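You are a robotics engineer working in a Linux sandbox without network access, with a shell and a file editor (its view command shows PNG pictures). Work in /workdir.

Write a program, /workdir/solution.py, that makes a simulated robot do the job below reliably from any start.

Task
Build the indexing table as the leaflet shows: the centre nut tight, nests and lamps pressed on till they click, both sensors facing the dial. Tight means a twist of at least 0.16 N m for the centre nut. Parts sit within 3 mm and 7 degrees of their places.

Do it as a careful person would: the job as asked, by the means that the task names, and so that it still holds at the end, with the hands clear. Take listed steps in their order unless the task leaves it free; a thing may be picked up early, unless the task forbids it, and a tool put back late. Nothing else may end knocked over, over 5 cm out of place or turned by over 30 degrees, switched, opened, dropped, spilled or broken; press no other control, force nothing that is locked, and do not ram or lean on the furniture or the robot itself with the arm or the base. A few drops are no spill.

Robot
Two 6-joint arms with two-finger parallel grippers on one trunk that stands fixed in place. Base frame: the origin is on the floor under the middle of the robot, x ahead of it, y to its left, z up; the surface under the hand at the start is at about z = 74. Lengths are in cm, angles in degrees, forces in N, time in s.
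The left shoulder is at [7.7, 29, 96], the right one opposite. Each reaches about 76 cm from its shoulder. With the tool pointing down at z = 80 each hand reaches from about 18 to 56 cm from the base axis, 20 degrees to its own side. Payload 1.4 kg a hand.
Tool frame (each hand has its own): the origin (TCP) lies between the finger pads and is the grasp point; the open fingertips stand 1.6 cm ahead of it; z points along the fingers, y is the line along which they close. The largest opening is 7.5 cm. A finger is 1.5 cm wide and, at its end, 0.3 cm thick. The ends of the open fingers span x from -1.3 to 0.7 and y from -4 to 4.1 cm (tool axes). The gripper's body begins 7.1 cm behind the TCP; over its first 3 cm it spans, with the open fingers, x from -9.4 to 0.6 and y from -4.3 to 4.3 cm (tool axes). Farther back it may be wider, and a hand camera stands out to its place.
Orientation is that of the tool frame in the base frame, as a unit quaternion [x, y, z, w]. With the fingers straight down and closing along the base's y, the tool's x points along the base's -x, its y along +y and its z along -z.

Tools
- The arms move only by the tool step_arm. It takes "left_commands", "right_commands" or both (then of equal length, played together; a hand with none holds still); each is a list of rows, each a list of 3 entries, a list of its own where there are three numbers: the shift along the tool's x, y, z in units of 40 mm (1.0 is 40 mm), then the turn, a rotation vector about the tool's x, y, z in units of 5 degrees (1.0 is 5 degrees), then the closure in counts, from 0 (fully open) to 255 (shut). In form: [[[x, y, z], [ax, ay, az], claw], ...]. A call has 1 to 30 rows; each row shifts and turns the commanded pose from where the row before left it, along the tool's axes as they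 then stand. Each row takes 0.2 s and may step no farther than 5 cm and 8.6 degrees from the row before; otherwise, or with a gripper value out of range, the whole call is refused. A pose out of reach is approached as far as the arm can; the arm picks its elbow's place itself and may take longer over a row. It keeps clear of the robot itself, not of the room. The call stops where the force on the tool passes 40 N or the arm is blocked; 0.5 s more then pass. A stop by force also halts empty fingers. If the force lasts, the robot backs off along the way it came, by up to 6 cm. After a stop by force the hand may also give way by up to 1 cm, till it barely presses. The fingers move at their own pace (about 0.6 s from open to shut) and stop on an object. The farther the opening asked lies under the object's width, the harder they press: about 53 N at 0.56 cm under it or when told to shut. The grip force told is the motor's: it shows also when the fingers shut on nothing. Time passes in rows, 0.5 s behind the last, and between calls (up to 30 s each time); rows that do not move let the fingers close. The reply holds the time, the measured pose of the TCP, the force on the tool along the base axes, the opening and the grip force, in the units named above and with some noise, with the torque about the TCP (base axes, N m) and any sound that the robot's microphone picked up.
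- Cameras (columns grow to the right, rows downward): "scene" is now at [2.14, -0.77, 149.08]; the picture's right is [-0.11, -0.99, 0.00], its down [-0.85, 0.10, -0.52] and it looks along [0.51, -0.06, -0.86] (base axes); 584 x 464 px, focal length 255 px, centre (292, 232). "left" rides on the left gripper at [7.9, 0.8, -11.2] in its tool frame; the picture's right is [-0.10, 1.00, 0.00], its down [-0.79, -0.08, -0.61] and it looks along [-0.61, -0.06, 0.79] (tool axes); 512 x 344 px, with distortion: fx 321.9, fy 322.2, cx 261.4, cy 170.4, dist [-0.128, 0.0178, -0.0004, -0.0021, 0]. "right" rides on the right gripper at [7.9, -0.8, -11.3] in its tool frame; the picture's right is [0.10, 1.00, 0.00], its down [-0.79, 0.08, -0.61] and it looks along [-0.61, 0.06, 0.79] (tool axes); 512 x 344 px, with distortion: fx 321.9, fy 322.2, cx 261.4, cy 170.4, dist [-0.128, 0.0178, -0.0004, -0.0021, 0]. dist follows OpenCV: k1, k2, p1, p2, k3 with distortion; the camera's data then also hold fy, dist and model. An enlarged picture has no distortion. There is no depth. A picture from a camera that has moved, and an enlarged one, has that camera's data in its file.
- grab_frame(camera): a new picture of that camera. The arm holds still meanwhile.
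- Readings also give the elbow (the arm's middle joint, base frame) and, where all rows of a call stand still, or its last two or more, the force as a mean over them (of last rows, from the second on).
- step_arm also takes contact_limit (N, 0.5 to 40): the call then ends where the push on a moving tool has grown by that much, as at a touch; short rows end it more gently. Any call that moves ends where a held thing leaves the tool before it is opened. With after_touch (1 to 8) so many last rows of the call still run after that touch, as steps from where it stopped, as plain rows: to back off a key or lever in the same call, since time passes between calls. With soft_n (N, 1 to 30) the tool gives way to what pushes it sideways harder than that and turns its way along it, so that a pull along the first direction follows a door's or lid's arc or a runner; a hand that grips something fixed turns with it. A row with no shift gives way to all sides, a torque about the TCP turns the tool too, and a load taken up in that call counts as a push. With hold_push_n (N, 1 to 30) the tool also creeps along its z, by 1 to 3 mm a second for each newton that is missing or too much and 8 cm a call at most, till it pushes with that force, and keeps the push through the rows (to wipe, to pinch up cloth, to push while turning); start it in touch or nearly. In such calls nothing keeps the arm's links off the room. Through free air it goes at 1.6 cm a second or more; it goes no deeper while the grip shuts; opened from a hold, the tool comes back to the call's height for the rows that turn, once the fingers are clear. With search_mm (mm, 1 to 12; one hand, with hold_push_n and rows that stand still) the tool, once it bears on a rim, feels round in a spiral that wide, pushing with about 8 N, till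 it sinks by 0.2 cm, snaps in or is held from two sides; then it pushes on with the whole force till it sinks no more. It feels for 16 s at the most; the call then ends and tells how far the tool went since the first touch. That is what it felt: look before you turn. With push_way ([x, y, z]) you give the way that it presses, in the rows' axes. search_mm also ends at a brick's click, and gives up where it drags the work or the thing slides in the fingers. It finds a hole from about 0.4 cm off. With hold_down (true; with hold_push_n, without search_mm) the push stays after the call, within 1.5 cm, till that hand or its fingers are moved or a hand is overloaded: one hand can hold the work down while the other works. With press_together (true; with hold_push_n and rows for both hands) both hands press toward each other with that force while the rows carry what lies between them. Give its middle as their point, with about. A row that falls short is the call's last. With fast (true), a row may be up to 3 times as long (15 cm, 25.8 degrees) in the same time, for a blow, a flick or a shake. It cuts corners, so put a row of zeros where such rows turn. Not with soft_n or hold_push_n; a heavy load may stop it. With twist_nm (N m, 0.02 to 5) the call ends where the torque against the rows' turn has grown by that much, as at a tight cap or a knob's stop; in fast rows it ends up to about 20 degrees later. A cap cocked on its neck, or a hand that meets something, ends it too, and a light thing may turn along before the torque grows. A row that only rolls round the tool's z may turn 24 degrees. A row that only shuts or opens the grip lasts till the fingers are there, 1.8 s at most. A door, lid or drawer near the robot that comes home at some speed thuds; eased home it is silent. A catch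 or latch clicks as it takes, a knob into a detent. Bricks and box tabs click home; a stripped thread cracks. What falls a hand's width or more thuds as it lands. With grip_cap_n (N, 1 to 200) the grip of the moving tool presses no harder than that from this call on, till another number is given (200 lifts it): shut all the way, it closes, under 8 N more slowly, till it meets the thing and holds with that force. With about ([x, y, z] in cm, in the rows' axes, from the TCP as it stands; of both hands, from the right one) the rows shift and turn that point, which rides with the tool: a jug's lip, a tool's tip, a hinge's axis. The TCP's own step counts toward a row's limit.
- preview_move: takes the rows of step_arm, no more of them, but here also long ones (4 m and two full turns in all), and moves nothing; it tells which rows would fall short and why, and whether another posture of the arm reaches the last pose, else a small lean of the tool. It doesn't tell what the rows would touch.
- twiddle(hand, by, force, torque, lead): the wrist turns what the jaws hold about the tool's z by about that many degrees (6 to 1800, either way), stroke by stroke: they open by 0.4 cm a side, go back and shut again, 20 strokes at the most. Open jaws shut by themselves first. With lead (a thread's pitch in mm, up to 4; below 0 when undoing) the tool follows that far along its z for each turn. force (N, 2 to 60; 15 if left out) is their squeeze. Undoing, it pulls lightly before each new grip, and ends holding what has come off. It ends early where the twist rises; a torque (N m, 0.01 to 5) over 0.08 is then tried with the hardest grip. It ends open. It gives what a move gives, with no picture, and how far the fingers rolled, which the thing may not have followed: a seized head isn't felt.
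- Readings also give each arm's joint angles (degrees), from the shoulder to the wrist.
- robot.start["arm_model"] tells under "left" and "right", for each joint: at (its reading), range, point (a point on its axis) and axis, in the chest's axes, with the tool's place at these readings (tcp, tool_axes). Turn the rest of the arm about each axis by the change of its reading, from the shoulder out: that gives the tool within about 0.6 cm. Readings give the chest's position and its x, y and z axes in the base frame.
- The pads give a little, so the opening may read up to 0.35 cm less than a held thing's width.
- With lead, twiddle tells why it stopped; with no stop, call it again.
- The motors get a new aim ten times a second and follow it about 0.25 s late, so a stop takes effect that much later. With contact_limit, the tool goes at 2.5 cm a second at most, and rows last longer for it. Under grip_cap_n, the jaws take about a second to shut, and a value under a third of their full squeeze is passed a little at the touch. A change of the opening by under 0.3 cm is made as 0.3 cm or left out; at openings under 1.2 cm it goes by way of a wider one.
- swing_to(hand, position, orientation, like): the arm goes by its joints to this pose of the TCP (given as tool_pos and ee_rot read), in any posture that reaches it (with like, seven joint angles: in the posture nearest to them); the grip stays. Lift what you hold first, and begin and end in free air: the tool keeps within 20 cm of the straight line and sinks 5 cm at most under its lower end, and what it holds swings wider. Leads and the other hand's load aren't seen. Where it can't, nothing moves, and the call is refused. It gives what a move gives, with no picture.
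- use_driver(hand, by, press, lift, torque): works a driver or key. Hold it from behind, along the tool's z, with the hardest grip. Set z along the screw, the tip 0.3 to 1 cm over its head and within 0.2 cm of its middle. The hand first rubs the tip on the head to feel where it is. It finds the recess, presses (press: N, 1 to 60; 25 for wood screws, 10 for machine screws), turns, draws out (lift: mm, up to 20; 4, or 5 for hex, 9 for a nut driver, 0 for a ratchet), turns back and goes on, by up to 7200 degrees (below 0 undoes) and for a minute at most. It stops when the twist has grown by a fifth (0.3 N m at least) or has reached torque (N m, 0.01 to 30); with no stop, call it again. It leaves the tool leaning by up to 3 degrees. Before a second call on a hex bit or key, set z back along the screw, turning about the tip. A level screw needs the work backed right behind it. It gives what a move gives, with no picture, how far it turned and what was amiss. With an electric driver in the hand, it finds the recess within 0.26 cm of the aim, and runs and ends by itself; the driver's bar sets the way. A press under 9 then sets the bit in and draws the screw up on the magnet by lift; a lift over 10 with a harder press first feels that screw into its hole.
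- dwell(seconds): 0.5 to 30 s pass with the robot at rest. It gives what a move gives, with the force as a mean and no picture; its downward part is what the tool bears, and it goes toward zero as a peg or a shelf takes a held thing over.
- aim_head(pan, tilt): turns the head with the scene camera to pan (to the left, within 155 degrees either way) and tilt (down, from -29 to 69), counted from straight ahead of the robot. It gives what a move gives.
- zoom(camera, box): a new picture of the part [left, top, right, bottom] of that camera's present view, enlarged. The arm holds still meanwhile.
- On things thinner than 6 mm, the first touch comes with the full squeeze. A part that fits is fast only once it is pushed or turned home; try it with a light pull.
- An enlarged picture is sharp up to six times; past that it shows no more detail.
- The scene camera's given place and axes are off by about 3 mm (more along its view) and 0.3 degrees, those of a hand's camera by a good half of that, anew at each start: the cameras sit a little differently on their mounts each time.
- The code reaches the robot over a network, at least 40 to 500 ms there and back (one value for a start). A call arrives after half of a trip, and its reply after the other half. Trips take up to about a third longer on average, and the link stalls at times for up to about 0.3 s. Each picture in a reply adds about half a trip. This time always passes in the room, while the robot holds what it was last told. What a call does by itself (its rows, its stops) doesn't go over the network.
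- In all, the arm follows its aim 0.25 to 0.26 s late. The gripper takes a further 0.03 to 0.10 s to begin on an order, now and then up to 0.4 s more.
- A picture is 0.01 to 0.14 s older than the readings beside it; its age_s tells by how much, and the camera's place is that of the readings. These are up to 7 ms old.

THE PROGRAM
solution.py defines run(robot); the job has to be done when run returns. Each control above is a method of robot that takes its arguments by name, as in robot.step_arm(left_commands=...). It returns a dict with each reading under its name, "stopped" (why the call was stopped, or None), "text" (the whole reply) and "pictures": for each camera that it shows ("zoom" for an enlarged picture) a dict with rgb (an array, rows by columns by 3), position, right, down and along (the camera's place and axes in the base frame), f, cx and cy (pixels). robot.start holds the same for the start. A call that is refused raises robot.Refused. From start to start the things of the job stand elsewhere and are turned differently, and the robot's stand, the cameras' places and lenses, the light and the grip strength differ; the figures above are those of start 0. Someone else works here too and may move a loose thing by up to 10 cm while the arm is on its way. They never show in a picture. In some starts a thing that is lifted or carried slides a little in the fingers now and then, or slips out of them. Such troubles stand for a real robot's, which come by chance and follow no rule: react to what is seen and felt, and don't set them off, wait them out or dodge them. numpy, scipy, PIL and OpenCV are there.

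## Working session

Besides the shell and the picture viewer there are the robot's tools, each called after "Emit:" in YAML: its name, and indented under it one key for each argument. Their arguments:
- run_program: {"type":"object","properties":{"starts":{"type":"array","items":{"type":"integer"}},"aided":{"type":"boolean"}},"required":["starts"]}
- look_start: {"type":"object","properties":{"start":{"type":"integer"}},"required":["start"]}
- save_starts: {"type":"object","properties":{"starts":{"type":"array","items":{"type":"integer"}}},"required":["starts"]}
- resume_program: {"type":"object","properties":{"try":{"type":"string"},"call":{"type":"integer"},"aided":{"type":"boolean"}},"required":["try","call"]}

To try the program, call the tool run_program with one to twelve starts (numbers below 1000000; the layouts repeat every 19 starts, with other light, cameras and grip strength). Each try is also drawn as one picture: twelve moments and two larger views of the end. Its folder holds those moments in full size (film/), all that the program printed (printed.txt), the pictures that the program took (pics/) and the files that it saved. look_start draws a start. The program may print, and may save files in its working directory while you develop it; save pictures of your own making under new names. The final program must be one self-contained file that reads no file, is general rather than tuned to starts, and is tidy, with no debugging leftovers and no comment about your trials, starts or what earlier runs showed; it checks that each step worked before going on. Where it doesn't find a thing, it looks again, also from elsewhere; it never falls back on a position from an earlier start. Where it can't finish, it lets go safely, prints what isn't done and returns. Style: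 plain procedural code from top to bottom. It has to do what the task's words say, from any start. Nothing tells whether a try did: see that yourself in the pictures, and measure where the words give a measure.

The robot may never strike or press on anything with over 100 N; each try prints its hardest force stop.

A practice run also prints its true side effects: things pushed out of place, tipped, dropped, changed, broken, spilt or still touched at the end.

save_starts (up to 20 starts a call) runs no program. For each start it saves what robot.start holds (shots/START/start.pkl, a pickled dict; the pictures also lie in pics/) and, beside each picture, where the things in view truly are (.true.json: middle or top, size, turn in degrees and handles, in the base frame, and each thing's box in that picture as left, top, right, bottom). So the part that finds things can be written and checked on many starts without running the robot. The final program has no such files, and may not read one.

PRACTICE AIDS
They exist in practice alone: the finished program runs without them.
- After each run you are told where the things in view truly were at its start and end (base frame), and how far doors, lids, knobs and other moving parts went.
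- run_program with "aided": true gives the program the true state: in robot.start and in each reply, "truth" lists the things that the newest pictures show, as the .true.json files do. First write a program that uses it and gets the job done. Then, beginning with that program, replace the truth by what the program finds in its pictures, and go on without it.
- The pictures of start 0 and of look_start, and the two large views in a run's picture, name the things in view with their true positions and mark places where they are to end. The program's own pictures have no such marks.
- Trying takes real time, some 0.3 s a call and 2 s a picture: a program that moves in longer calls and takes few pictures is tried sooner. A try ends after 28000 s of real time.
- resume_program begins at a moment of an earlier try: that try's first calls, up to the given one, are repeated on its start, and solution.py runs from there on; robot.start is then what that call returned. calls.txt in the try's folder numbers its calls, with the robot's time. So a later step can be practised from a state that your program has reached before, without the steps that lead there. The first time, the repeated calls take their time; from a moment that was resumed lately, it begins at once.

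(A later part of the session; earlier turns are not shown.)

```bash
cd /workdir && cat src/4_survey.py src/7_steps.py src/9_job.py
```

```text
# ---------------------------------------------------------------- surveying the bench

BENCH = [prism(rectangle(65, 130), 0, 0, "bench", lines="t")]
LEAFLET = [prism(rectangle(29.7, 42.0), -0.5, 0, "grey", frame((0, 0, 0.3), rot("y", -59)) @ flat(14.85), "t")]


def bench_gain(view):
    """Factors that give the bench top its standard colour."""
    x, y = np.meshgrid(np.arange(30, 70.0), np.arange(-55, 55.0))
    pixels = project(view, np.c_[x.ravel(), y.ravel(), np.full(x.size, BENCH_Z)])
    columns, rows = pixels[inside(view, pixels)].astype(int).T
    return BENCH_RGB / np.median(view["rgb"][rows, columns], 0)


def stitched(views):
    """One view from enlarged pieces of the same picture."""
    centre = np.max([view["centre"] for view in views], 0)
    corners = [np.round(centre - view["centre"]).astype(int) for view in views]
    height, width = views[0]["rgb"].shape[:2]
    rgb = np.zeros((*(np.max(corners, 0)[::-1] + (height, width)), 3), np.float32)
    for view, (left, top) in zip(views, corners):
        rgb[top:top + height, left:left + width] = view["rgb"]
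    return dict(rgb=rgb, f=views[0]["f"], centre=centre, pose=views[0]["pose"])


def find_base(view):
    guesses = [flat(46, 0, PLATE_Z, yaw) for yaw in range(-20, 21, 4)]
    pose, _ = search(view, BASE, guesses, 24, pixels_per_cm=2.5)
    pose, _ = search(view, BASE, [pose @ flat(yaw=yaw) for yaw in (-2, -1, 0, 1, 2)], 2, pixels_per_cm=5)
    return fit(view, BASE, pose, (2, 2, 1, 0.3, 0.3, 3), reaches=(12, 8, 5, 3, 3))


def find_leaflet(view, base):
    guesses = [base @ flat(27, 0, -PLATE_HEIGHT, yaw) for yaw in range(-20, 21, 2)]
    pose, _ = search(view, LEAFLET, guesses, 16, placed(BASE, base), pixels_per_cm=2.5)
    return fit(view, LEAFLET, pose, (2, 2, 0.3, 0.3, 2, 3))


def find_bench(view, base):
    return search(view, BENCH, [base @ flat(13.5, -2, -PLATE_HEIGHT)], 15, pixels_per_cm=1.5)[0]


def colour_spots(view, mask):
    """The pixels deepest inside the patches of a mask, a part's width apart."""
    depth = cv2.distanceTransform(cv2.medianBlur(mask.astype(np.uint8), 5), cv2.DIST_L2, 3)
    pixels_per_cm = view["f"] * view["pose"][2, 2] / (BENCH_Z - view["pose"][2, 3])
    spots = []
    while depth.max() > 0.28 * pixels_per_cm and len(spots) < 30:
        row, column = np.unravel_index(depth.argmax(), depth.shape)
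        spots.append((column, row))
        cv2.circle(depth, (int(column), int(row)), int(depth.max() * 1.2 + 1.5 * pixels_per_cm), 0, -1)
    return spots


def places_to_try(job, view, kind, blockers, astray):
    """Pixels where a missing part may show: patches of its colour that nothing known accounts for."""
    if "classes" not in view:
        view["classes"] = colour_classes(cv2.GaussianBlur(view["rgb"], (0, 0), 1.0))
    colours = [solid["colour"] for solid in KINDS[kind].model if solid["colour"] not in (None, "black")] + ["black"]
    shades = np.array([COLOURS.index(shade) for shade in (("grey", "white") if colours[0] == "grey" else colours[:1])])
    known = silhouette(view, blockers, np.eye(4))
    known = np.isin(known, [*shades + 1, 255]) if astray else known > 0
    free = (silhouette(view, BENCH, job.bench) > 0) & (cv2.dilate(known.astype(np.uint8), np.ones((7, 7), np.uint8)) == 0)
    spots = colour_spots(view, free & np.isin(view["classes"], shades))
    if astray and colours[0] == "grey":
        grid = project(view, apply(job.base, [(x, y, 3) for x in range(-8, 13, 5) for y in range(-14, 13, 5)]))
        spots += list(grid[inside(view, grid)])
    return spots


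def yaws_of(kind, step=10):
    return np.arange(0, KINDS[kind].turn or step, step)


def ways_to_lie(kind, step):
    """Orientations of a part on its side."""
    bearings = range(0, 360, step) if KINDS[kind].height > 0.8 * KINDS[kind].radius else ()
    return [rot("z", bearing) @ rot("y", 90) @ rot("z", yaw) for bearing in bearings for yaw in yaws_of(kind, 90)]


def ways_to_rest(kind):
    """Orientations in which a part may come to rest after a fall: standing, leaning or on its side."""
    leans = [(0, 0)] + [(bearing, lean) for lean in (15, 30) for bearing in range(0, 360, 45)]
    ways = [rot("z", bearing) @ rot("y", lean) @ rot("z", yaw - bearing) for bearing, lean in leans for yaw in yaws_of(kind, 15)]
    return np.array(ways + ways_to_lie(kind, 10))


def middle_of(kind, pose):
    """Upright axes at the middle of a part."""
    return frame(apply(pose, extent(KINDS[kind].model)[0]))


def locate(view, kind, guesses, radius, blockers, astray=False):
    """Searches near the guesses for a part that rests there; gives its fit and a score."""
    model = KINDS[kind].model
    pose, _ = search(view, model, guesses, radius, blockers)
    if astray:
        found = fit_about(view, model, pose, middle_of(kind, pose), (0.5, 0.5, 0.2, 5, 5, 8), blockers, (8, 6, 4, 3, 2))
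    else:
        found = fit(view, model, pose, (0.5, 0.5, 0.03, 0.1, 0.1, 8 if KINDS[kind].turn else 0.01), blockers)
    shown = found["count"] / len(model_edges(model, apply(inv(found["pose"]), view["pose"][:3, 3])))
    found["score"] = search(view, model, [found["pose"]], 0.15, blockers)[1] + found["share"] - 1 - max(0, 0.6 - shown)
    return found


def locate_standing(view, kind, spot, blockers):
    """The fit of a part that shows at a pixel and stands on the bench."""
    middle, size = extent(KINDS[kind].model)
    x, y, _ = on_plane(view, spot, BENCH_Z + (5.5 if kind == "post" else middle[2]))
    return locate(view, kind, [flat(x, y, BENCH_Z, yaw) for yaw in yaws_of(kind)], 0.5 * size + 0.5, blockers)


def locate_astray(view, kind, spot, blockers, ground):
    """The fit of a part that shows at a pixel and has come to rest anyhow on the ground."""
    model = KINDS[kind].model
    middle, size = extent(model)
    points = np.vstack([KINDS[kind].corners * [share, share, 1] for share in (1, 0.65, 0.35, 0.1)])
    guesses = frame(on_plane(view, spot, PLATE_Z + 1), ways_to_rest(kind)) @ frame(-middle)
    found = [dict(score=-1.0)]
    for pose, _ in ranked(view, model, guesses, 0.5 * size + 0.7, pixels_per_cm=5)[:8]:
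        ray = apply(pose, middle) - view["pose"][:3, 3]
        poses = frame(np.arange(-14, 6, 0.1)[:, None] * ray / -ray[2]) @ pose
        clear = headroom(ground, poses, points) > 0
        found += [locate(view, kind, [rest], 0.5, blockers, True) for rest in poses[:-1][clear[:-1] & ~clear[1:]]]
    return max(found, key=lambda fitted: fitted["score"])


def missing_parts(job, kind=None):
    return [part for part in job.parts if part.pose is None and kind in (None, part.kind)]


def fixed_solids(job, *without):
    return scenery(job, *without) + placed(LEAFLET, job.leaflet)


def find_parts(job, view, astray, in_front=()):
    """Finds missing parts in a view: those that stand on the bench or, if astray, that rest anywhere."""
    for kind in (kind for kind in KINDS if missing_parts(job, kind)):
        blockers, ground = fixed_solids(job) + list(in_front), cv2.erode(height_map(scenery(job)), np.ones((5, 5)))
        found = [locate_astray(view, kind, spot, blockers, ground) if astray else locate_standing(view, kind, spot, blockers)
                 for spot in places_to_try(job, view, kind, blockers, astray)]
        log('  find', kind, astray, [round(float(f['score']), 2) for f in sorted(found, key=lambda f: -f['score'])[:6]]) if astray else None
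        for best in sorted((fitted for fitted in found if fitted["score"] > 0.5), key=lambda fitted: -fitted["score"]):
            others = [part.pose[:3, 3] for part in job.parts if part.kind == kind and part.pose is not None]
            for part in missing_parts(job, kind)[:1]:
                if all(norm(best["pose"][:3, 3] - other) > 2.5 for other in others):
                    part.pose, part.astray = best["pose"], astray


def in_sight(job, view, part):
    """Whether a view shows most of the place where a part is thought to be."""
    shown, bare = (len(visible_edges(view, KINDS[part.kind].model, raised(part.pose, 0.1), solids)[0])
                   for solids in (fixed_solids(job, part), ()))
    return shown > 0.5 * bare


def sighted_at(job, view, part, pose):
    """The fit of a part near a pose, however it is turned there."""
    guesses = [pose @ flat(yaw=yaw) for yaw in yaws_of(part.kind)]
    return locate(view, part.kind, guesses, 0.6, fixed_solids(job, part), part.astray)


def park(job, arm):
    """Takes a hand out of the head camera's way."""
    side = SIDES[arm.hand]
    pose = frame((14, 58 * side, 101), tool_turn(60 * side, 0))
    if norm(tool_pose(arm)[:3, 3] - pose[:3, 3]) < 3:
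        return
    if job.base is None:
        follow(job, arm, forward(arm.hand, np.linspace(arm.motors, inverse(arm.hand, pose)[0], 20)))
    else:
        travel(job, arm, pose)


def bench_pictures(job):
    """The head camera's whole view, and its view of the bench enlarged four times."""
    for arm in job.arms.values():
        park(job, arm)
    picture = job.robot.grab_frame(camera="scene")["pictures"]["scene"]
    gain = bench_gain(as_view(picture))
    wide = as_view(picture, gain)
    size = np.array(wide["rgb"].shape[1::-1])
    piece = size // 4
    corners = project(wide, [(x, y, z) for x in (20, 86) for y in (-74, 74) for z in (BENCH_Z, BENCH_Z + 7)])
    low, high = np.clip(corners.min(0), 0, size), np.clip(corners.max(0), 0, size)
    starts = [np.linspace(a, b - n, int(np.ceil((b - a) / (n - 2)))).astype(int) for a, b, n in zip(low, high, piece)]
    boxes = [np.r_[left, top, (left, top) + piece].tolist() for left in starts[0] for top in starts[1]]
    close = stitched([as_view(job.robot.zoom(camera="scene", box=box)["pictures"]["zoom"], gain) for box in boxes])
    return wide, close


# ---------------------------------------------------------------- the steps of the leaflet

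THREAD_LENGTH = 0.7
THREAD_PITCH = 0.125


def leaflet_steps():
    """Each step: the kind of part, the step that it sits on (None: the base plate), its pose on
    that, how far it slides down, how it is fastened, and how high it rests until then."""
    def step(name, kind, on, seat, rise, fasten=None, rest=0.0):
        return SimpleNamespace(name=name, kind=kind, on=on, seat=seat, rise=rise, fasten=fasten, rest=rest,
                               part=None, yaw=0.0)

    steps = [step("tall bush", "tall bush", None, flat(), 7.7),
             step("short bush", "short bush", None, flat(0, -7), 3.3),
             step("crank", "crank", None, flat(0, -7, 1.2, -90), 2.1),
             step("star wheel", "star wheel", None, flat(z=1.8), 5.9),
             step("dial", "dial", "star wheel", flat(z=2.6), 3.3),
             step("centre nut", "nut", None, flat(z=6.7), 1.0, "screw", THREAD_LENGTH)]
    stations = {"blue": 90, "green": 0, "yellow": -90, "red": 180}
    steps += [step("nest for " + shade, "nest", "dial", flat(yaw=yaw) @ flat(5.35, 0, 0.6), 0.6, "click")
              for shade, yaw in stations.items()]
    steps += [step(shade + " workpiece", shade + " workpiece", "nest for " + shade, flat(z=1.05), 0.85)
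              for shade in stations]
    posts = {"far": flat(9.6, 0, 0, 180), "left": flat(0, 9.6, 0, -90)}
    steps += [step(side + " post", "post", None, seat, 1.5) for side, seat in posts.items()]
    steps += [step(side + " sensor", "sensor", side + " post", flat(z=6.2), 1.0) for side in posts]
    steps += [step("green lamp", "green lamp", None, flat(8.5, -12.5, 1.4), 0.7, "click", 0.42),
              step("red lamp", "red lamp", "green lamp", flat(z=3.25), 0.75, "click", 0.42)]
    return {entry.name: entry for entry in steps}


def seat_of(job, step):
    """The pose that a step's part is to have; what it sits on may be turned within its play."""
    below = job.steps.get(step.on)
    return (seat_of(job, below) @ flat(yaw=below.yaw) if below else job.base) @ step.seat


def done_steps(job):
    return [step for step in job.steps.values() if step.part is not None]


def next_step(job):
    return next((step for step in job.steps.values() if step.part is None), None)


def loose_parts(job, kind=None):
    return [part for part in job.parts if kind in (None, part.kind) and part.pose is not None
            and all(part is not step.part for step in job.steps.values())]


def restack(job):
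    for step in done_steps(job):
        step.part.pose = seat_of(job, step) @ flat(yaw=step.yaw)


def rides_on(job, step, carrier):
    return step is carrier or (step.on is not None and rides_on(job, job.steps[step.on], carrier))


# ---------------------------------------------------------------- the job

def carry(job, plan, step):
    log('CARRY', plan.part.kind, '->', step.name if plan.spot is None else (plan.spot[:2, 3], round(lean_of(plan.spot))), plan.arm.hand, 'tilt', GRIP_TILTS[plan.choice[1]], 'short', GRIP_SHORTS[plan.choice[1]], 'cost', plan.cost, 'from', plan.part.pose[:3, 3], 'lean', round(lean_of(plan.part.pose)))
    for arm in job.arms.values():
        if arm is not plan.arm:
            park(job, arm)
    plan.part.failures.append(plan.choice)
    pick_up(job, plan.arm, plan.part, plan.grip)
    if plan.arm.load is not None and plan.spot is None:
        put_on(job, plan.arm, step)
    elif plan.arm.load is not None:
        put_down(job, plan.arm, plan.spot)
    plan.part.failures.pop()


def best_plan(job, parts, step):
    """A plan that gets one of these parts on its way, or clears away a neighbour that makes this awkward."""
    plan = cheapest(plan_carry(job, part, step) for part in parts)
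    part, limit = plan.part, max(AWKWARD, plan.cost - AWKWARD / 2)
    others = [other for other in loose_parts(job) if other is not part and other.moves < 3]
    others = sorted(others, key=lambda other: norm(other.pose[:2, 3] - part.pose[:2, 3]))[:5]
    groups = [[other] for other in others] + [others[:count] for count in range(2, len(others) + 1)]
    for group in groups if plan.cost > AWKWARD else ():
        if plan_carry(job, part, step, scenery(job, part, *group)).cost < limit:
            easier = cheapest(plan_carry(job, other) for other in group)
            if easier.cost < limit:
                return easier
    return plan


def shut_in(job, part):
    """Whether a part will be much more awkward to take once the steps before its own are done."""
    steps = list(job.steps.values())
    last = max(index for index, step in enumerate(steps) if step.kind == part.kind)
    built = [SimpleNamespace(kind=step.kind, pose=seat_of(job, step)) for step in steps[:last]]
    costs = []
    for parts in (built, []):
        grounds = grounds_of(job, placed(BASE, job.base) + solids_of(parts))
        costs.append(min((grip_costs(arm, part.kind, part.pose, grounds) + askew(part.kind, 30)).min() for arm in job.arms.values()))
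    return costs[0] > min(costs[1] + 1.6, AWKWARD)


def next_plan(job, step):
    """What to carry next: a part that the table would shut in, else the step's own or what blocks it."""
    for part in loose_parts(job) if not done_steps(job) else ():
        if part.moves < 2 and shut_in(job, part):
            plan = best_plan(job, [part], None)
            if np.isfinite(plan.cost):
                return plan
    parts = loose_parts(job, step.kind)
    require(parts, "it is not in sight")
    plan = best_plan(job, parts, step)
    require(np.isfinite(plan.cost), "no hand gets at it")
    return plan


def clear_hands(job):
    """After a setback: lets go of what is stuck, puts down what else is held, and frees the fingers."""
    for arm in job.arms.values():
        if arm.load is not None and holds_fast(job, arm):
            let_go(job, arm)
        spots = [] if arm.load is None else [flat(*spot) for spot in free_spots(job, arm.load)]
        spots.sort(key=lambda spot: turn_costs(job, arm, spot, turns_of(arm.load.kind), 0).min())
        for spot in spots:
            if arm.load is not None:
                with suppress(RuntimeError, job.robot.Refused):
                    put_down(job, arm, spot)
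        arm.load = None
        set_gap(job, arm, arm.asked_gap or arm.gap + JAW_PLAY)


def work(job):
    """Does the steps in their order. It looks round first, after each setback and when all is built."""
    setbacks, stale = Counter(), True
    for _ in range(150):
        step = next_step(job)
        try:
            if stale:
                clear_hands(job)
                look_round(job)
            elif step:
                carry(job, next_plan(job, step), step)
            else:
                return
            stale = step is not None and next_step(job) is None
        except (RuntimeError, job.robot.Refused) as trouble:
            name = step.name if step else "last look"
            print(f"{name}: {trouble}")
            log('TROUBLE', name, trouble); shot(job, 'trouble%d' % _N[1])
            setbacks[name], stale = setbacks[name] + 1, True
            if setbacks[name] > 6:
                return


def new_job(robot):
    steps = leaflet_steps()
    parts = [SimpleNamespace(kind=step.kind, pose=None, astray=False, clicked=False, moves=0, failures=[])
             for step in steps.values()]
    job = SimpleNamespace(robot=robot, base=None, steps=steps, parts=parts,
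                          arms={hand: new_arm(hand, robot.start) for hand in SIDES},
                          wide={hand: as_view(robot.start["pictures"][hand]) for hand in SIDES})
    for arm in job.arms.values():
        stay(job, arm)
    return job


def run(robot):
    job = new_job(robot)
    work(job)
    for _ in range(2):
        with suppress(RuntimeError, robot.Refused):
            clear_hands(job)
            for arm in job.arms.values():
                park(job, arm)
    undone = [step.name for step in job.steps.values() if step.part is None]
    print("Not done: " + ", ".join(undone) if undone else "The indexing table is built.")
```

```bash
cd /workdir && cat src/5_arms.py
```

```text
# ---------------------------------------------------------------- the arms

SIDES = {"left": 1, "right": -1}
UPPER_ARM = 26.4
FOREARM = np.array([-6, 0, 24.5])
WRIST = 7.4
HAND = np.array([4.4, 0, 16.63])
FULL_STRETCH = 51.1    # from the shoulder to the wrist; beyond it the arm is too straight to be steered
JOINT_RANGE = np.array([[-145, -88, 2, -88, -88, -118], [145, 118, 175, 88, 88, 118]])
STIFFNESS = np.radians([80, 80, 80, 10, 10, 10])            # N m for each degree that a joint is off its aim
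FRICTION = np.array([0.18, 0.7, 0.4, 0.33, 0.27, 0.25])    # how far a moving joint trails its aim
BACKLASH = np.array([0.14, 0, 0, 0, 0.05, 0.05])
SHAKE = np.r_[np.linspace(2.0, 0.45, 12) * (-1) ** np.arange(1, 13), 0]    # in units of friction
OPENING = 7.5
LIGHT_GRIP, FIRM_GRIP = 25, 200
PAD = np.array([0.07, 0, 1.1])     # the middle of the fingertips' pads in the tool frame

# An arm's errors: six joint offsets, a shift of the shoulder, three sags, six of the camera's mount.
USUAL_ERRORS = np.r_[np.zeros(9), 0.2, 0.25, 0.05, np.zeros(6)]
ERROR_SPREAD = np.r_[0.6, 0.6, 0.6, 3, 3, 4, 1, 1, 0.5, [0.12] * 3, [0.12] * 3, [0.17] * 3]


def shoulder(hand):
    return np.array([6, 30 * SIDES[hand], 96.0])


def forward(hand, joints):
    """The tool's pose at these joint angles; a list of them gives a stack of poses."""
    swing, lift, elbow, pitch, yaw, roll = np.asarray(joints, float).T
    wrist = rot("y", lift + elbow + pitch)
    R = wrist @ rot("x", yaw) @ rot("z", roll)
    place = [2, 0, 0] + rot("y", lift)[..., 2] * UPPER_ARM + rot("y", lift + elbow) @ FOREARM
    return frame(shoulder(hand), rot("z", swing)) @ frame(place + wrist[..., 2] * WRIST + R @ HAND, R)


def inverse(hand, T):
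    """The joint angles for a pose or a stack of poses, and how far the arm has to stretch."""
    x, y, z = (T[..., :3, 3] - T[..., :3, :3] @ HAND - shoulder(hand)).T
    swing = np.degrees(np.arctan2(y, x))
    R = rot("z", -swing) @ T[..., :3, :3]
    pitch = np.arctan2(R[..., 0, 2], R[..., 2, 2]) % (2 * np.pi)
    out, up = np.hypot(x, y) - 2 - WRIST * np.sin(pitch), z - WRIST * np.cos(pitch)
    stretch, fore = np.hypot(out, up), norm(FOREARM)
    span = np.clip(stretch, 5, FULL_STRETCH)
    bend = np.arccos((span ** 2 - UPPER_ARM ** 2 - fore ** 2) / (2 * UPPER_ARM * fore))
    lift = np.arctan2(out, up) - np.arctan2(fore * np.sin(bend), UPPER_ARM + fore * np.cos(bend))
    elbow = bend + np.arctan2(-FOREARM[0], FOREARM[2])
    rest = [lift, elbow, pitch - lift - elbow, -np.arcsin(R[..., 1, 2]), np.arctan2(R[..., 1, 0], R[..., 1, 1])]
    return np.stack([swing, *np.degrees(rest)], -1), stretch


def tool_turn(yaw, tilt):
    """Fingers down and closing level, leaning by tilt toward the bearing yaw."""
    return rot("z", yaw) @ rot("y", -np.asarray(tilt, float)) @ np.diag([-1.0, 1, -1])


def joint_errors(errors, joints):
    """What the true joint angles have beyond the motors': offsets, and sag under the arm's weight."""
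    angles = np.radians(np.cumsum(joints[..., 1:4], -1) + [0, -13.8, 0])
    levers = np.cumsum((np.sin(angles) * [2.6, 2.5, 1.5])[..., ::-1], -1)[..., ::-1] - [4, 2.5, 0.4]
    extra = np.zeros(joints.shape)
    extra[..., 1:4] = levers * errors[9:12]
    return errors[:6] + extra


def true_pose(arm, joints, errors):
    return frame(errors[6:9]) @ forward(arm.hand, joints + joint_errors(errors, joints))


def tool_pose(arm):
    return true_pose(arm, arm.motors + arm.slack, arm.errors)


def camera_pose(arm):
    return tool_pose(arm) @ nudged(arm.mount, arm.errors[12:])


def read_pose(hand, reply):
    return frame(reply[hand + "_tool_pos"], Rotation.from_quat(reply[hand + "_ee_rot"]).as_matrix())


def read_joints(hand, reply):
    """The motors' angles, refined by the finer reading of the tool's pose."""
    told = np.delete(reply[hand + "_joint angles"], 2) - [0, 0, 0, 0, 90, 0]
    joints = told * np.where([1, 0, 0, 0, 1, 1], -SIDES[hand], 1)
    pose, *others = forward(hand, joints + np.vstack([np.zeros(6), 0.1 * np.eye(6)]))
    weights = np.repeat([3, 1], 3)
    slopes = np.array([weights * step_to(pose, other) / 0.1 for other in others])
    miss = weights * step_to(pose, read_pose(hand, reply))
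    return joints + np.linalg.solve(slopes @ slopes.T + np.eye(6), slopes @ miss)


def new_arm(hand, start):
    motors, gap = read_joints(hand, start), start[hand + "_finger_gap"]
    mount = inv(read_pose(hand, start)) @ as_view(start["pictures"][hand])["pose"]
    return SimpleNamespace(hand=hand, motors=motors, aim=motors, slack=np.zeros(6), droop=np.zeros(6),
                           mount=mount, body=np.r_[filling(BODY, 1.6), filling(camera_housing(mount), 0.8)],
                           errors=USUAL_ERRORS, sightings=[], gap=gap, asked_gap=gap, gain=1.0, load=None, hold=None)


def take_readings(job, reply):
    for arm in job.arms.values():
        motors = read_joints(arm.hand, reply)
        arm.slack = np.clip(arm.slack - (motors - arm.motors), -BACKLASH, BACKLASH)
        arm.motors, arm.gap = motors, reply[arm.hand + "_finger_gap"]
        if arm.load is not None:
            heard = str(reply.get("heard"))
            arm.load.clicked = "snap" in heard or (arm.load.clicked and "pop" not in heard)
    return reply


def bearing(arm, joints, push=0.0):
    """How far aims must lie off these joint angles to carry the load and press it down by so many newtons."""
    weight, point = (0, PAD) if arm.load is None else (KINDS[arm.load.kind].weight, arm.hold[:3, 3])
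    here, *others = [forward(arm.hand, joints + turn)[..., 2, :] @ np.r_[point, 1]
                     for turn in np.vstack([np.zeros(6), 0.01 * np.eye(6)])]
    levers = (np.stack(others, -1) - here[..., None]) / 100 / np.radians(0.01)
    return arm.droop + (weight - push) * levers / STIFFNESS


def stay(job, arm, joints=None):
    """Tells an arm to be where it is, or at joint angles near by, so that its aim is known."""
    joints = arm.motors if joints is None else joints
    aim = joints + bearing(arm, joints)
    pose, arm.aim = forward(arm.hand, aim), arm.motors
    with suppress(job.robot.Refused):
        take_readings(job, job.robot.swing_to(hand=arm.hand, position=pose[:3, 3].tolist(),
                                              orientation=Rotation.from_matrix(pose[:3, :3]).as_quat().tolist()))
        arm.aim = aim


def play(job, arm, aims, **options):
    """Plays rows through these joint angles, until they end or are stopped."""
    closure, rows = int(round(255 * (1 - arm.asked_gap / OPENING))), []
    for aim in aims:
        step = step_to(*forward(arm.hand, [arm.aim, aim]))
        count = int(max(norm(step[:3]) / 4.6, norm(step[3:]) / 8)) + 1
        poses = forward(arm.hand, np.linspace(arm.aim, aim, count + 1))
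        rows += [[(step[:3] / 4).tolist(), (step[3:] / 5).tolist(), closure] for step in map(step_to, poses, poses[1:])]
        arm.aim = aim
    for first in range(0, len(rows), 30):
        reply = take_readings(job, job.robot.step_arm(**{arm.hand + "_commands": rows[first:first + 30]}, **options))
        if not reply["stopped"] and "out of reach" in reply["text"]:
            reply = dict(reply, stopped="out of reach")
        if reply["stopped"]:
            slipped = "left the tool" in reply["stopped"]
            if slipped:
                arm.load = None
            stay(job, arm)
            require(not slipped, "it slipped out of the fingers")
            break
    return reply


def paced(arm, aims, pace):
    """Aims along the same way, at most pace apart, with a soft start and end."""
    aims = np.vstack([arm.aim, aims])
    poses = forward(arm.hand, aims)
    steps = np.array(list(map(step_to, poses, poses[1:])))
    effort = np.r_[0, np.cumsum(np.maximum(norm(steps[:, :3]) / pace, norm(steps[:, 3:]) / 7.5) + 1e-6)]
    count = int(np.ceil(effort[-1])) + 1
    speed = np.minimum(np.minimum(np.arange(count), np.arange(count)[::-1]) + 1, 2.0)
    marks = np.cumsum(speed) / speed.sum() * effort[-1]
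    return np.array([np.interp(marks, effort, angles) for angles in aims.T]).T


def wanted_angles(arm, poses):
    """Where the motors would have to stand for these poses of the true tool, and the arm's stretch."""
    joints, stretch = inverse(arm.hand, frame(-arm.errors[6:9]) @ np.array(poses))
    return joints - joint_errors(arm.errors, joints), stretch


def motor_angles(arm, poses):
    return np.clip(wanted_angles(arm, poses)[0], *(JOINT_RANGE + [[1], [-1]]))


def leading(arm, poses, push=0.0, share=1.0):
    """Aims that lead the true tool through poses, ahead of each joint by a share of its friction."""
    goals = motor_angles(arm, poses)
    reached, way, aims = arm.motors + arm.slack, np.zeros(6), []
    for goal in goals:
        moving = np.abs(goal - reached) > 0.05
        reached, way = np.where(moving, goal, reached), np.where(moving, np.sign(goal - reached), way)
        aims.append(reached + way * (share * FRICTION + BACKLASH))
    return aims + bearing(arm, goals, push)


def follow(job, arm, poses, pace=4.0):
    require(not play(job, arm, paced(arm, leading(arm, poses), pace))["stopped"], "the arm met something")


def line(start, end):
    """Poses on the straight way to end, about a centimetre apart."""
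    step = step_to(start, end)
    count = int(max(norm(step[:3]), norm(step[3:]) / 4)) + 1
    return [nudged(start, step * share) for share in np.arange(1, count + 1) / count]


def move(job, arm, goal, pace=2.0):
    follow(job, arm, line(tool_pose(arm), goal), pace)


def settle(job, arm, goal, learning=0.0):
    """Moves to a near pose, where a fading shake frees the joints of their friction and play.

    In free air, a share of what the joints then rest off their goal is learnt as their droop.
    """
    stay(job, arm)
    joints = motor_angles(arm, goal)
    shake = SHAKE[:, None] * (FRICTION + BACKLASH) * [1, 1, 1, -1, 1, 1]
    play(job, arm, np.r_[paced(arm, leading(arm, line(tool_pose(arm), goal)), 1.5), joints + bearing(arm, joints) + shake])
    arm.slack = np.zeros(6)
    arm.droop = arm.droop + learning * np.clip(joints - arm.motors, -0.7, 0.7)


def creep(job, arm, goal):
    """Moves to a near pose without passing it, making up bit by bit for what the joints trail."""
    stay(job, arm)
    joints = motor_angles(arm, goal)
    play(job, arm, paced(arm, leading(arm, line(tool_pose(arm), goal), share=0.5), 1.0))
    for count in range(6):
        miss = joints - arm.motors - arm.slack
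        if norm(tool_pose(arm)[:3, 3] - true_pose(arm, joints, arm.errors)[:3, 3]) < 0.12:
            break
        way, lag = np.sign(miss), arm.aim - bearing(arm, joints) - arm.motors
        lead = way * np.clip(way * lag, 0.5 * FRICTION, 2.2 * FRICTION)
        play(job, arm, [np.where(np.abs(miss) > 0.04, arm.aim - lag + lead + miss, arm.aim)] * 2)


def lower(job, arm, goal, push):
    """A short, slow move that ends pressing down by so many newtons."""
    joints = motor_angles(arm, goal)
    lead = np.clip((joints - arm.motors) / 0.15, -1, 1) * (FRICTION + BACKLASH)
    going = np.linspace(arm.motors, joints, 6)[1:] + lead + bearing(arm, joints)
    play(job, arm, np.r_[going, np.linspace(going[-1], joints + bearing(arm, joints, push), 4)[1:]])


def set_gap(job, arm, gap, **options):
    arm.asked_gap = min(gap, OPENING)
    play(job, arm, [arm.aim], **options)


# ---------------------------------------------------------------- the gripper and its camera

def hull(corners):
    corners = np.array(corners, float)
    planes = np.unique(ConvexHull(corners).equations.round(6), axis=0)
    return dict(corners=corners, planes=planes, pose=np.eye(4), colour=None)


def box(xs, ys, zs):
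    return hull([(x, y, z) for x in xs for y in ys for z in zs])


def finger(side):
    """A finger whose inner face lies at y = 0."""
    sections = [(1.62, -0.45, 0.4, 0.3), (1.42, -0.75, 0.58, 0.35), (-1, -3.1, 0.65, 0.9), (-3.7, -5.8, 0.7, 1.9),
                (-5.3, -7.4, 0.7, 2.5)]
    return hull([(x, side * y, z) for z, back, front, thick in sections for x in (back, front) for y in (0, thick)])


def camera_housing(mount):
    """A cube behind the camera, and its stalk."""
    cube = dict(box((-1.05, 1.05), (-1.05, 1.05), (-2.1, 0)), pose=mount)
    ends = np.array([[0, 0, mount[2, 3] - 0.8], apply(mount, (0, 0, -1))])
    return [cube, hull([end + (0, y, z) for end in ends for y in (-0.6, 0.6) for z in (-0.6, 0.6)])]


def filling(solids, spacing):
    """Points spread through convex solids."""
    points = []
    for solid in solids:
        corners = apply(solid["pose"], solid["corners"].reshape(-1, 3))
        shares = np.linspace(0, 1, int(norm(np.ptp(corners, axis=0)) / spacing) + 2)[:, None, None, None]
        points.append((corners[:, None] * (1 - shares) + corners[None] * shares).reshape(-1, 3))
    points = np.vstack(points)
    return points[np.unique(np.round(points / spacing), axis=0, return_index=True)[1]]


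FINGERS = {side: finger(side) for side in (1, -1)}
BODY = [box((-9.4, 0.7), (-5.5, 5.5), (-7.1, -5.3)), box((-9.4, 0.7), (-4.5, 4.5), (-21, -7.1))]
FINGER_POINTS = filling([FINGERS[1]], 0.6)
SIGHT_LINE = np.vstack([np.linspace((7.9, 0, -11.2), (1.2, y, -0.5), 14) for y in (-1, 0, 1)])


def fingers_at(gap):
    return [dict(FINGERS[side], pose=flat(y=side * gap / 2)) for side in (1, -1)]


def finger_points(gap):
    points = FINGER_POINTS + [0, gap / 2, 0]
    return np.r_[points, points * [1, -1, 1]]


def in_the_way(arm):
    """The solids of a hand that hide things from its camera: the fingers, their carriage and what they hold."""
    solids = fingers_at(arm.gap) + BODY[:1]
    if arm.load is not None:
        solids += placed(KINDS[arm.load.kind].model, arm.hold)
    return placed(solids, tool_pose(arm))


def hand_view(job, arm, middle=None, radius=None):
    """A picture of the hand's camera: all of it, or enlarged round a ball."""
    wide = job.wide[arm.hand]
    size = np.array(wide["rgb"].shape[1::-1], float)
    centre, half = size / 2, size / 2
    if middle is not None:
        view = dict(wide, pose=camera_pose(arm))
        half = half * np.clip(radius * wide["f"] / norm(middle - view["pose"][:3, 3]) / half[1], 0.25, 1)
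        centre = np.clip(project(view, middle), half, size - half)
    picture = job.robot.zoom(camera=arm.hand, box=np.r_[centre - half, centre + half].tolist())["pictures"]["zoom"]
    return dict(as_view(picture, arm.gain), pose=camera_pose(arm))


def note_sighting(job, arm, found):
    """Keeps a fit of the base plate for the arm's calibration."""
    scatter = np.linalg.inv(found["info"] + 1e-3 * np.eye(6)) + np.diag(np.repeat([0.04, 0.08], 3) ** 2)
    arm.sightings.append((arm.motors + arm.slack, inv(camera_pose(arm)) @ found["pose"],
                          np.linalg.inv(np.linalg.cholesky(scatter))))


def calibrate(job, arm):
    """Fits the arm's errors to all its sightings of the base plate."""
    joints, seen, weights = map(np.array, zip(*arm.sightings))

    def residuals(errors):
        miss = inv(job.base) @ true_pose(arm, joints, errors) @ nudged(arm.mount, errors[12:]) @ seen
        steps = np.c_[miss[:, :3, 3], np.degrees(Rotation.from_matrix(miss[:, :3, :3]).as_rotvec())]
        return np.r_[(weights @ steps[..., None]).ravel(), (errors - USUAL_ERRORS) / ERROR_SPREAD]

    arm.errors = least_squares(residuals, arm.errors, loss="soft_l1", f_scale=2, x_scale=ERROR_SPREAD).x
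```

```bash
cd /workdir && cat src/6_plan.py
```

```text
# ---------------------------------------------------------------- keeping clear and choosing grips

CELL = 0.25
GRID_CORNER = np.array([-20, -110.0])
GRID_SHAPE = (880, 520)
TRUNK = [prism(rectangle(36, 110), 0, 85, None)]

# Grips: the tool's tilt, how high the part is taken (0 to 1), and how far short of its middle.
GRIP_TILTS, GRIP_HEIGHTS, GRIP_SHORTS = np.transpose(
    [(tilt, height, 0) for tilt in np.r_[-40, -35, -30:0:10, 0:30:5, 30:45:2.5, 45:56:5] for height in (0, 0.5, 1)]
    + [(tilt, height, short) for tilt in np.r_[42:67:1.5]
       for height, short in ((0.5, 0), (1, 0), (0.5, 0.3), (1, 0.3), (0.5, 0.6), (1, 0.6), (0.5, 0.9), (1, 0.9), (1, 1.2))]
    + [(way * tilt, 0, 0) for tilt in range(70, 111, 10) for way in (1, -1)])
FROM_THE_SIDE = np.abs(GRIP_TILTS) >= 70    # grips on the middle of a part that has fallen over
BEARING_STEP = 5
BEARINGS = np.arange(0, 360, BEARING_STEP)
JAW_PLAY = 1.6      # how much wider than a part the jaws stand while they go round it
HOVER = 3.0
AWKWARD = 15        # the cost from which on a plan is a last resort
TALLEST = 7.2       # of the loose parts: an empty hand travels above them, wherever they stand


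def solids_of(parts):
    return [solid for part in parts if part.pose is not None for solid in placed(KINDS[part.kind].model, part.pose)]


def scenery(job, *without):
    """The solids of the base plate and of all parts that lie somewhere."""
    return placed(BASE, job.base) + solids_of(part for part in job.parts if all(part is not other for other in without))


def furniture(job):
    """The robot's trunk, and stairs that cover the leaning leaflet."""
    return TRUNK + [prism(rectangle(2, 43), 0, min(3.4 * (i + 1), 27), None, job.leaflet @ flat(2 * i + 0.7)) for i in range(9)]


def height_map(solids):
    """The height of some solids over each cell of the bench."""
    shapes = [(apply(solid["pose"], solid["corners"]), solid["planes"] is not None) for solid in solids]
    ground = np.full(GRID_SHAPE, BENCH_Z, np.float32)
    for corners, convex in sorted(shapes, key=lambda shape: shape[0][..., 2].max()):
        paint(ground, (corners[..., :2] - GRID_CORNER) / CELL, float(corners[..., 2].max()), convex)
    return ground


def widened(ground, margin):
    size = 2 * int(round(margin / CELL)) + 1
    return cv2.dilate(ground, cv2.getStructuringElement(cv2.MORPH_ELLIPSE, (size, size)))


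def grounds_of(job, solids):
    """Height maps of some solids with a tight, a roomy and a wide margin."""
    ground = height_map(solids + furniture(job))
    return [widened(ground, margin) for margin in (0.25, 0.9, 2.0)]


def headroom(ground, poses, points):
    """For each pose, the least height of the points over the ground."""
    to_cells = (np.diag([1 / CELL, 1 / CELL, 1, 1]) @ flat(*(CELL / 2 - GRID_CORNER)) @ poses)[:, :3].astype(np.float32)
    points, rooms = np.c_[points, np.ones(len(points))].T.astype(np.float32), [np.zeros(0)]
    for first in range(0, len(poses), 100):
        x, y, z = (to_cells[first:first + 100, axis] @ points for axis in range(3))
        cells = np.clip(y, 0, GRID_SHAPE[0] - 1).astype(np.int32) * GRID_SHAPE[1]
        cells += np.clip(x, 0, GRID_SHAPE[1] - 1).astype(np.int32)
        rooms.append((z - ground.take(cells)).min(1))
    return np.concatenate(rooms)


def travel(job, arm, goal):
    """Takes the tool to a pose: straight up, across just over all that is in the way, straight down."""
    start = tool_pose(arm)
    ends = motor_angles(arm, [start, goal])
    poses = true_pose(arm, np.linspace(*ends, int(np.abs(ends[1] - ends[0]).max() / 1.5) + 2), arm.errors)
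    points = np.r_[finger_points(arm.gap), finger_points(max(arm.gap, arm.asked_gap)), arm.body]
    ground = widened(height_map(scenery(job) + furniture(job)), 2.5)
    if arm.load is None:
        ground = np.maximum(ground, BENCH_Z + TALLEST)
    else:
        points = np.r_[points, apply(arm.hold, KINDS[arm.load.kind].corners)]
    lift = np.maximum(0, 2.2 - headroom(ground, poses, points))
    heights = maximum_filter1d(poses[:, 2, 3] + lift, 5, mode="nearest")
    poses[:, 2, 3] = np.minimum(np.maximum.accumulate(heights), np.maximum.accumulate(heights[::-1])[::-1])
    for leg in (line(start, poses[0]), poses, line(poses[-1], goal)):
        if len(leg) > 1:
            follow(job, arm, leg, 4.0 if arm.load is None else 3.0)


def grips_of(kind):
    """Tool poses in a part's frame: a row for each tilt and height, a column for each bearing."""
    R = tool_turn(BEARINGS[None], GRIP_TILTS[:, None])
    pad = R @ PAD + GRIP_SHORTS[:, None, None] * rot("z", BEARINGS)[..., 0]
    lowest = (R @ FINGERS[1]["corners"].T)[..., 2, :].min(-1)
    tips = KINDS[kind].tips[0] + GRIP_HEIGHTS[:, None] * min(np.ptp(KINDS[kind].tips), 1.2)
    heights = np.where(FROM_THE_SIDE[:, None], KINDS[kind].height / 2 - pad[..., 2], tips - lowest)
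    return frame(np.stack([-pad[..., 0], -pad[..., 1], heights], -1), R)


def strain(arm, poses):
    """A cost that grows toward the limits of the arm, and is infinite at them."""
    joints, stretch = wanted_angles(arm, poses)
    room = np.minimum(joints - JOINT_RANGE[0], JOINT_RANGE[1] - joints)
    room = np.c_[room - 4, (FULL_STRETCH - stretch) * 5]
    cost = 1.5 * (np.maximum(0, 1 - room / 15) ** 2).sum(1)
    return cost + np.select([room.min(1) < -1.5, room.min(1) < 0], [np.inf, AWKWARD])


def pose_costs(arm, kind, poses, grounds, rise):
    """How awkward each tool pose is for gripping a part or letting it go, coming from so far above."""
    tilt, slant = -np.degrees(np.arcsin(np.clip(poses[:, 2, :2], -1, 1))).T
    cost = np.maximum(strain(arm, poses), strain(arm, raised(poses, rise))) + (tilt / np.where(tilt < 0, 25, 45)) ** 2
    cost += np.where((np.abs(slant) < 25) & (poses[:, 2, 2] < 0), (slant / 10) ** 2, np.inf)
    usable = np.flatnonzero(np.isfinite(cost))
    tight, roomy, wide = grounds
    fingers = np.r_[finger_points(KINDS[kind].width), finger_points(KINDS[kind].width + JAW_PLAY)]
    for ground, points, needed, penalty in ((tight, fingers, -0.1, np.inf), (tight, arm.body, 0, np.inf),
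                                            (tight, fingers, 0.05, AWKWARD), (roomy, arm.body, 0.3, AWKWARD),
                                            (roomy, fingers, 0.05, 0.6), (wide, arm.body, 0.7, 0.6),
                                            (wide, arm.body, 2.0, 0.4), (tight, SIGHT_LINE, 0, 1.5)):
        cost[usable[headroom(ground, poses[usable], points) < needed]] += penalty
        usable = usable[np.isfinite(cost[usable])]
    return cost


def grip_costs(arm, kind, pose, grounds, rise=HOVER):
    poses = (pose @ grips_of(kind)).reshape(-1, 4, 4)
    costs = pose_costs(arm, kind, poses, grounds, rise).reshape(-1, len(BEARINGS))
    return costs + (0.6 * GRIP_HEIGHTS + 2 * GRIP_SHORTS + 3 * GRIP_SHORTS ** 2 + 2 * AWKWARD * (GRIP_SHORTS > 1))[:, None]


def askew(kind, most=0):
    """For each bearing, a cost for how far the jaws stand off the part's flats."""
    flats = KINDS[kind].flats
    angle = np.abs(wrapped(BEARINGS, flats)) if flats else np.zeros(len(BEARINGS))
    return np.where(angle > most, np.inf, angle / 10 + (angle / 15) ** 2)


def shunned(part, hand):
    """For each grip, a cost for being like one with which this hand has failed at this part."""
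    return sum((np.abs(GRIP_TILTS - GRIP_TILTS[row]) < 8)[:, None] + 1.0 * (np.abs(wrapped(BEARINGS - BEARINGS[column])) < 20)
               for side, row, column in part.failures if side == hand)


def turns_of(kind):
    """The angles by which a part can be turned and look the same."""
    return np.arange(0, 360, KINDS[kind].turn or BEARING_STEP)


def onward_costs(kind, at_end):
    """For each grip, the least cost at the end of a carry, however the part is turned there."""
    return np.min([np.roll(at_end, turn // BEARING_STEP, 1) for turn in turns_of(kind)], 0)


def free_spots(job, part):
    """Clear places on the bench, near the robot, where a part can be put down and gripped anew."""
    radius = KINDS[part.kind].radius
    ground = height_map(scenery(job, part) + furniture(job))
    room = cv2.distanceTransform((ground <= BENCH_Z).astype(np.uint8), cv2.DIST_L2, 5) * CELL - radius
    rows, columns = np.mgrid[0:GRID_SHAPE[0]:4, 0:GRID_SHAPE[1]:4].reshape(2, -1)
    spots = np.c_[np.c_[columns, rows] * CELL + GRID_CORNER, np.full(len(rows), BENCH_Z)]
    edge = (np.array([32.5, 65]) - np.abs(apply(inv(job.bench), spots)[:, :2])).min(1)
    usable = (edge > radius + 2.5) & (room[rows, columns] > 1.5)
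    spots, cramped = spots[usable], 4 * np.maximum(0, 5 - room[rows, columns][usable])
    left, right = (np.abs(norm(spots[:, :2] - shoulder(hand)[:2]) - 40) for hand in SIDES)
    chosen = []
    for away in (np.maximum(left, right), left, right, left, right):
        chosen.append(spots[(away + cramped).argmin()])
        cramped = cramped + 100 * (norm(spots - chosen[-1]) < 8)
    return chosen


def seat_costs(job, step, grounds):
    """For each hand, the cost of each grip for putting a step's part on its seat."""
    costs = {}
    for hand, arm in job.arms.items():
        cost = grip_costs(arm, step.kind, seat_of(job, step), grounds, step.rise + HOVER) + askew(step.kind)
        if step.fasten == "screw":
            cost = maximum_filter1d(cost, 100 // BEARING_STEP + 1, axis=1, mode="wrap")
        lever = (np.maximum(0, GRIP_TILTS - (28 if step.fasten else 35)) / 7) ** 2
        costs[hand] = onward_costs(step.kind, cost) + np.where((GRIP_SHORTS > 0) | FROM_THE_SIDE, np.inf, lever)[:, None]
    return costs


def cheapest(plans):
    return min(plans, key=lambda plan: plan.cost)


def plan_carry(job, part, step=None, solids=None):
    """Chooses a hand and a grip that take a part to a step's seat, or to a spot from where that works.

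    Without a step it goes to a spot. A part that has fallen over may first have to be laid
    another way round. The plan's cost is infinite where nothing works.
    """
    kind, grips, plans = part.kind, grips_of(part.kind), []
    grounds = grounds_of(job, scenery(job, part) if solids is None else solids)
    seated = seat_costs(job, step, grounds) if step else dict.fromkeys(SIDES, 0)

    def costs_at(pose):
        return {hand: grip_costs(arm, kind, pose, grounds) + shunned(part, hand) for hand, arm in job.arms.items()}

    def least(costs, onward):
        return min((costs[hand] + askew(kind) + onward[hand]).min() for hand in SIDES)

    def consider(onward, spot, extra, off_flats=0):
        for hand in SIDES:
            costs = here[hand] + askew(kind, off_flats) + onward[hand] + extra
            best = np.unravel_index(costs.argmin(), costs.shape)
            plans.append(SimpleNamespace(cost=costs[best], arm=job.arms[hand], part=part, grip=grips[best], spot=spot,
                                         choice=(hand, *best)))

    def consider_spot(spot, costs, extra):
        consider({hand: onward_costs(kind, costs[hand]) for hand in SIDES}, spot, extra + 1.5 * (part.moves + 1), 30)

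    here = costs_at(part.pose)
    consider(seated, None, 0 if step else np.inf)
    for spot in free_spots(job, part) if cheapest(plans).cost > 2.5 else ():
        there = costs_at(flat(*spot))
        for yaw in yaws_of(kind):
            turned = {hand: np.roll(there[hand], -yaw // BEARING_STEP, 1) for hand in SIDES}
            consider_spot(flat(*spot, yaw), turned, least(turned, seated))
        upright = {hand: there[hand].min(1, keepdims=True) for hand in SIDES}
        for rest in ways_to_lie(kind, 45) if lean_of(part.pose) > 40 else ():
            rest = frame(spot + [0, 0, KINDS[kind].width / 2], rest) @ flat(z=-KINDS[kind].height / 2)
            lying = costs_at(rest)
            consider_spot(rest, lying, least(lying, upright) + 5)
    return cheapest(plans)


def turn_costs(job, arm, place, turns, rise):
    """How awkward it is to set the held part at a place, for each of these turns."""
    poses = place @ frame(R=rot("z", turns)) @ inv(arm.hold)
    return pose_costs(arm, arm.load.kind, poses, grounds_of(job, scenery(job)), rise + HOVER)
```

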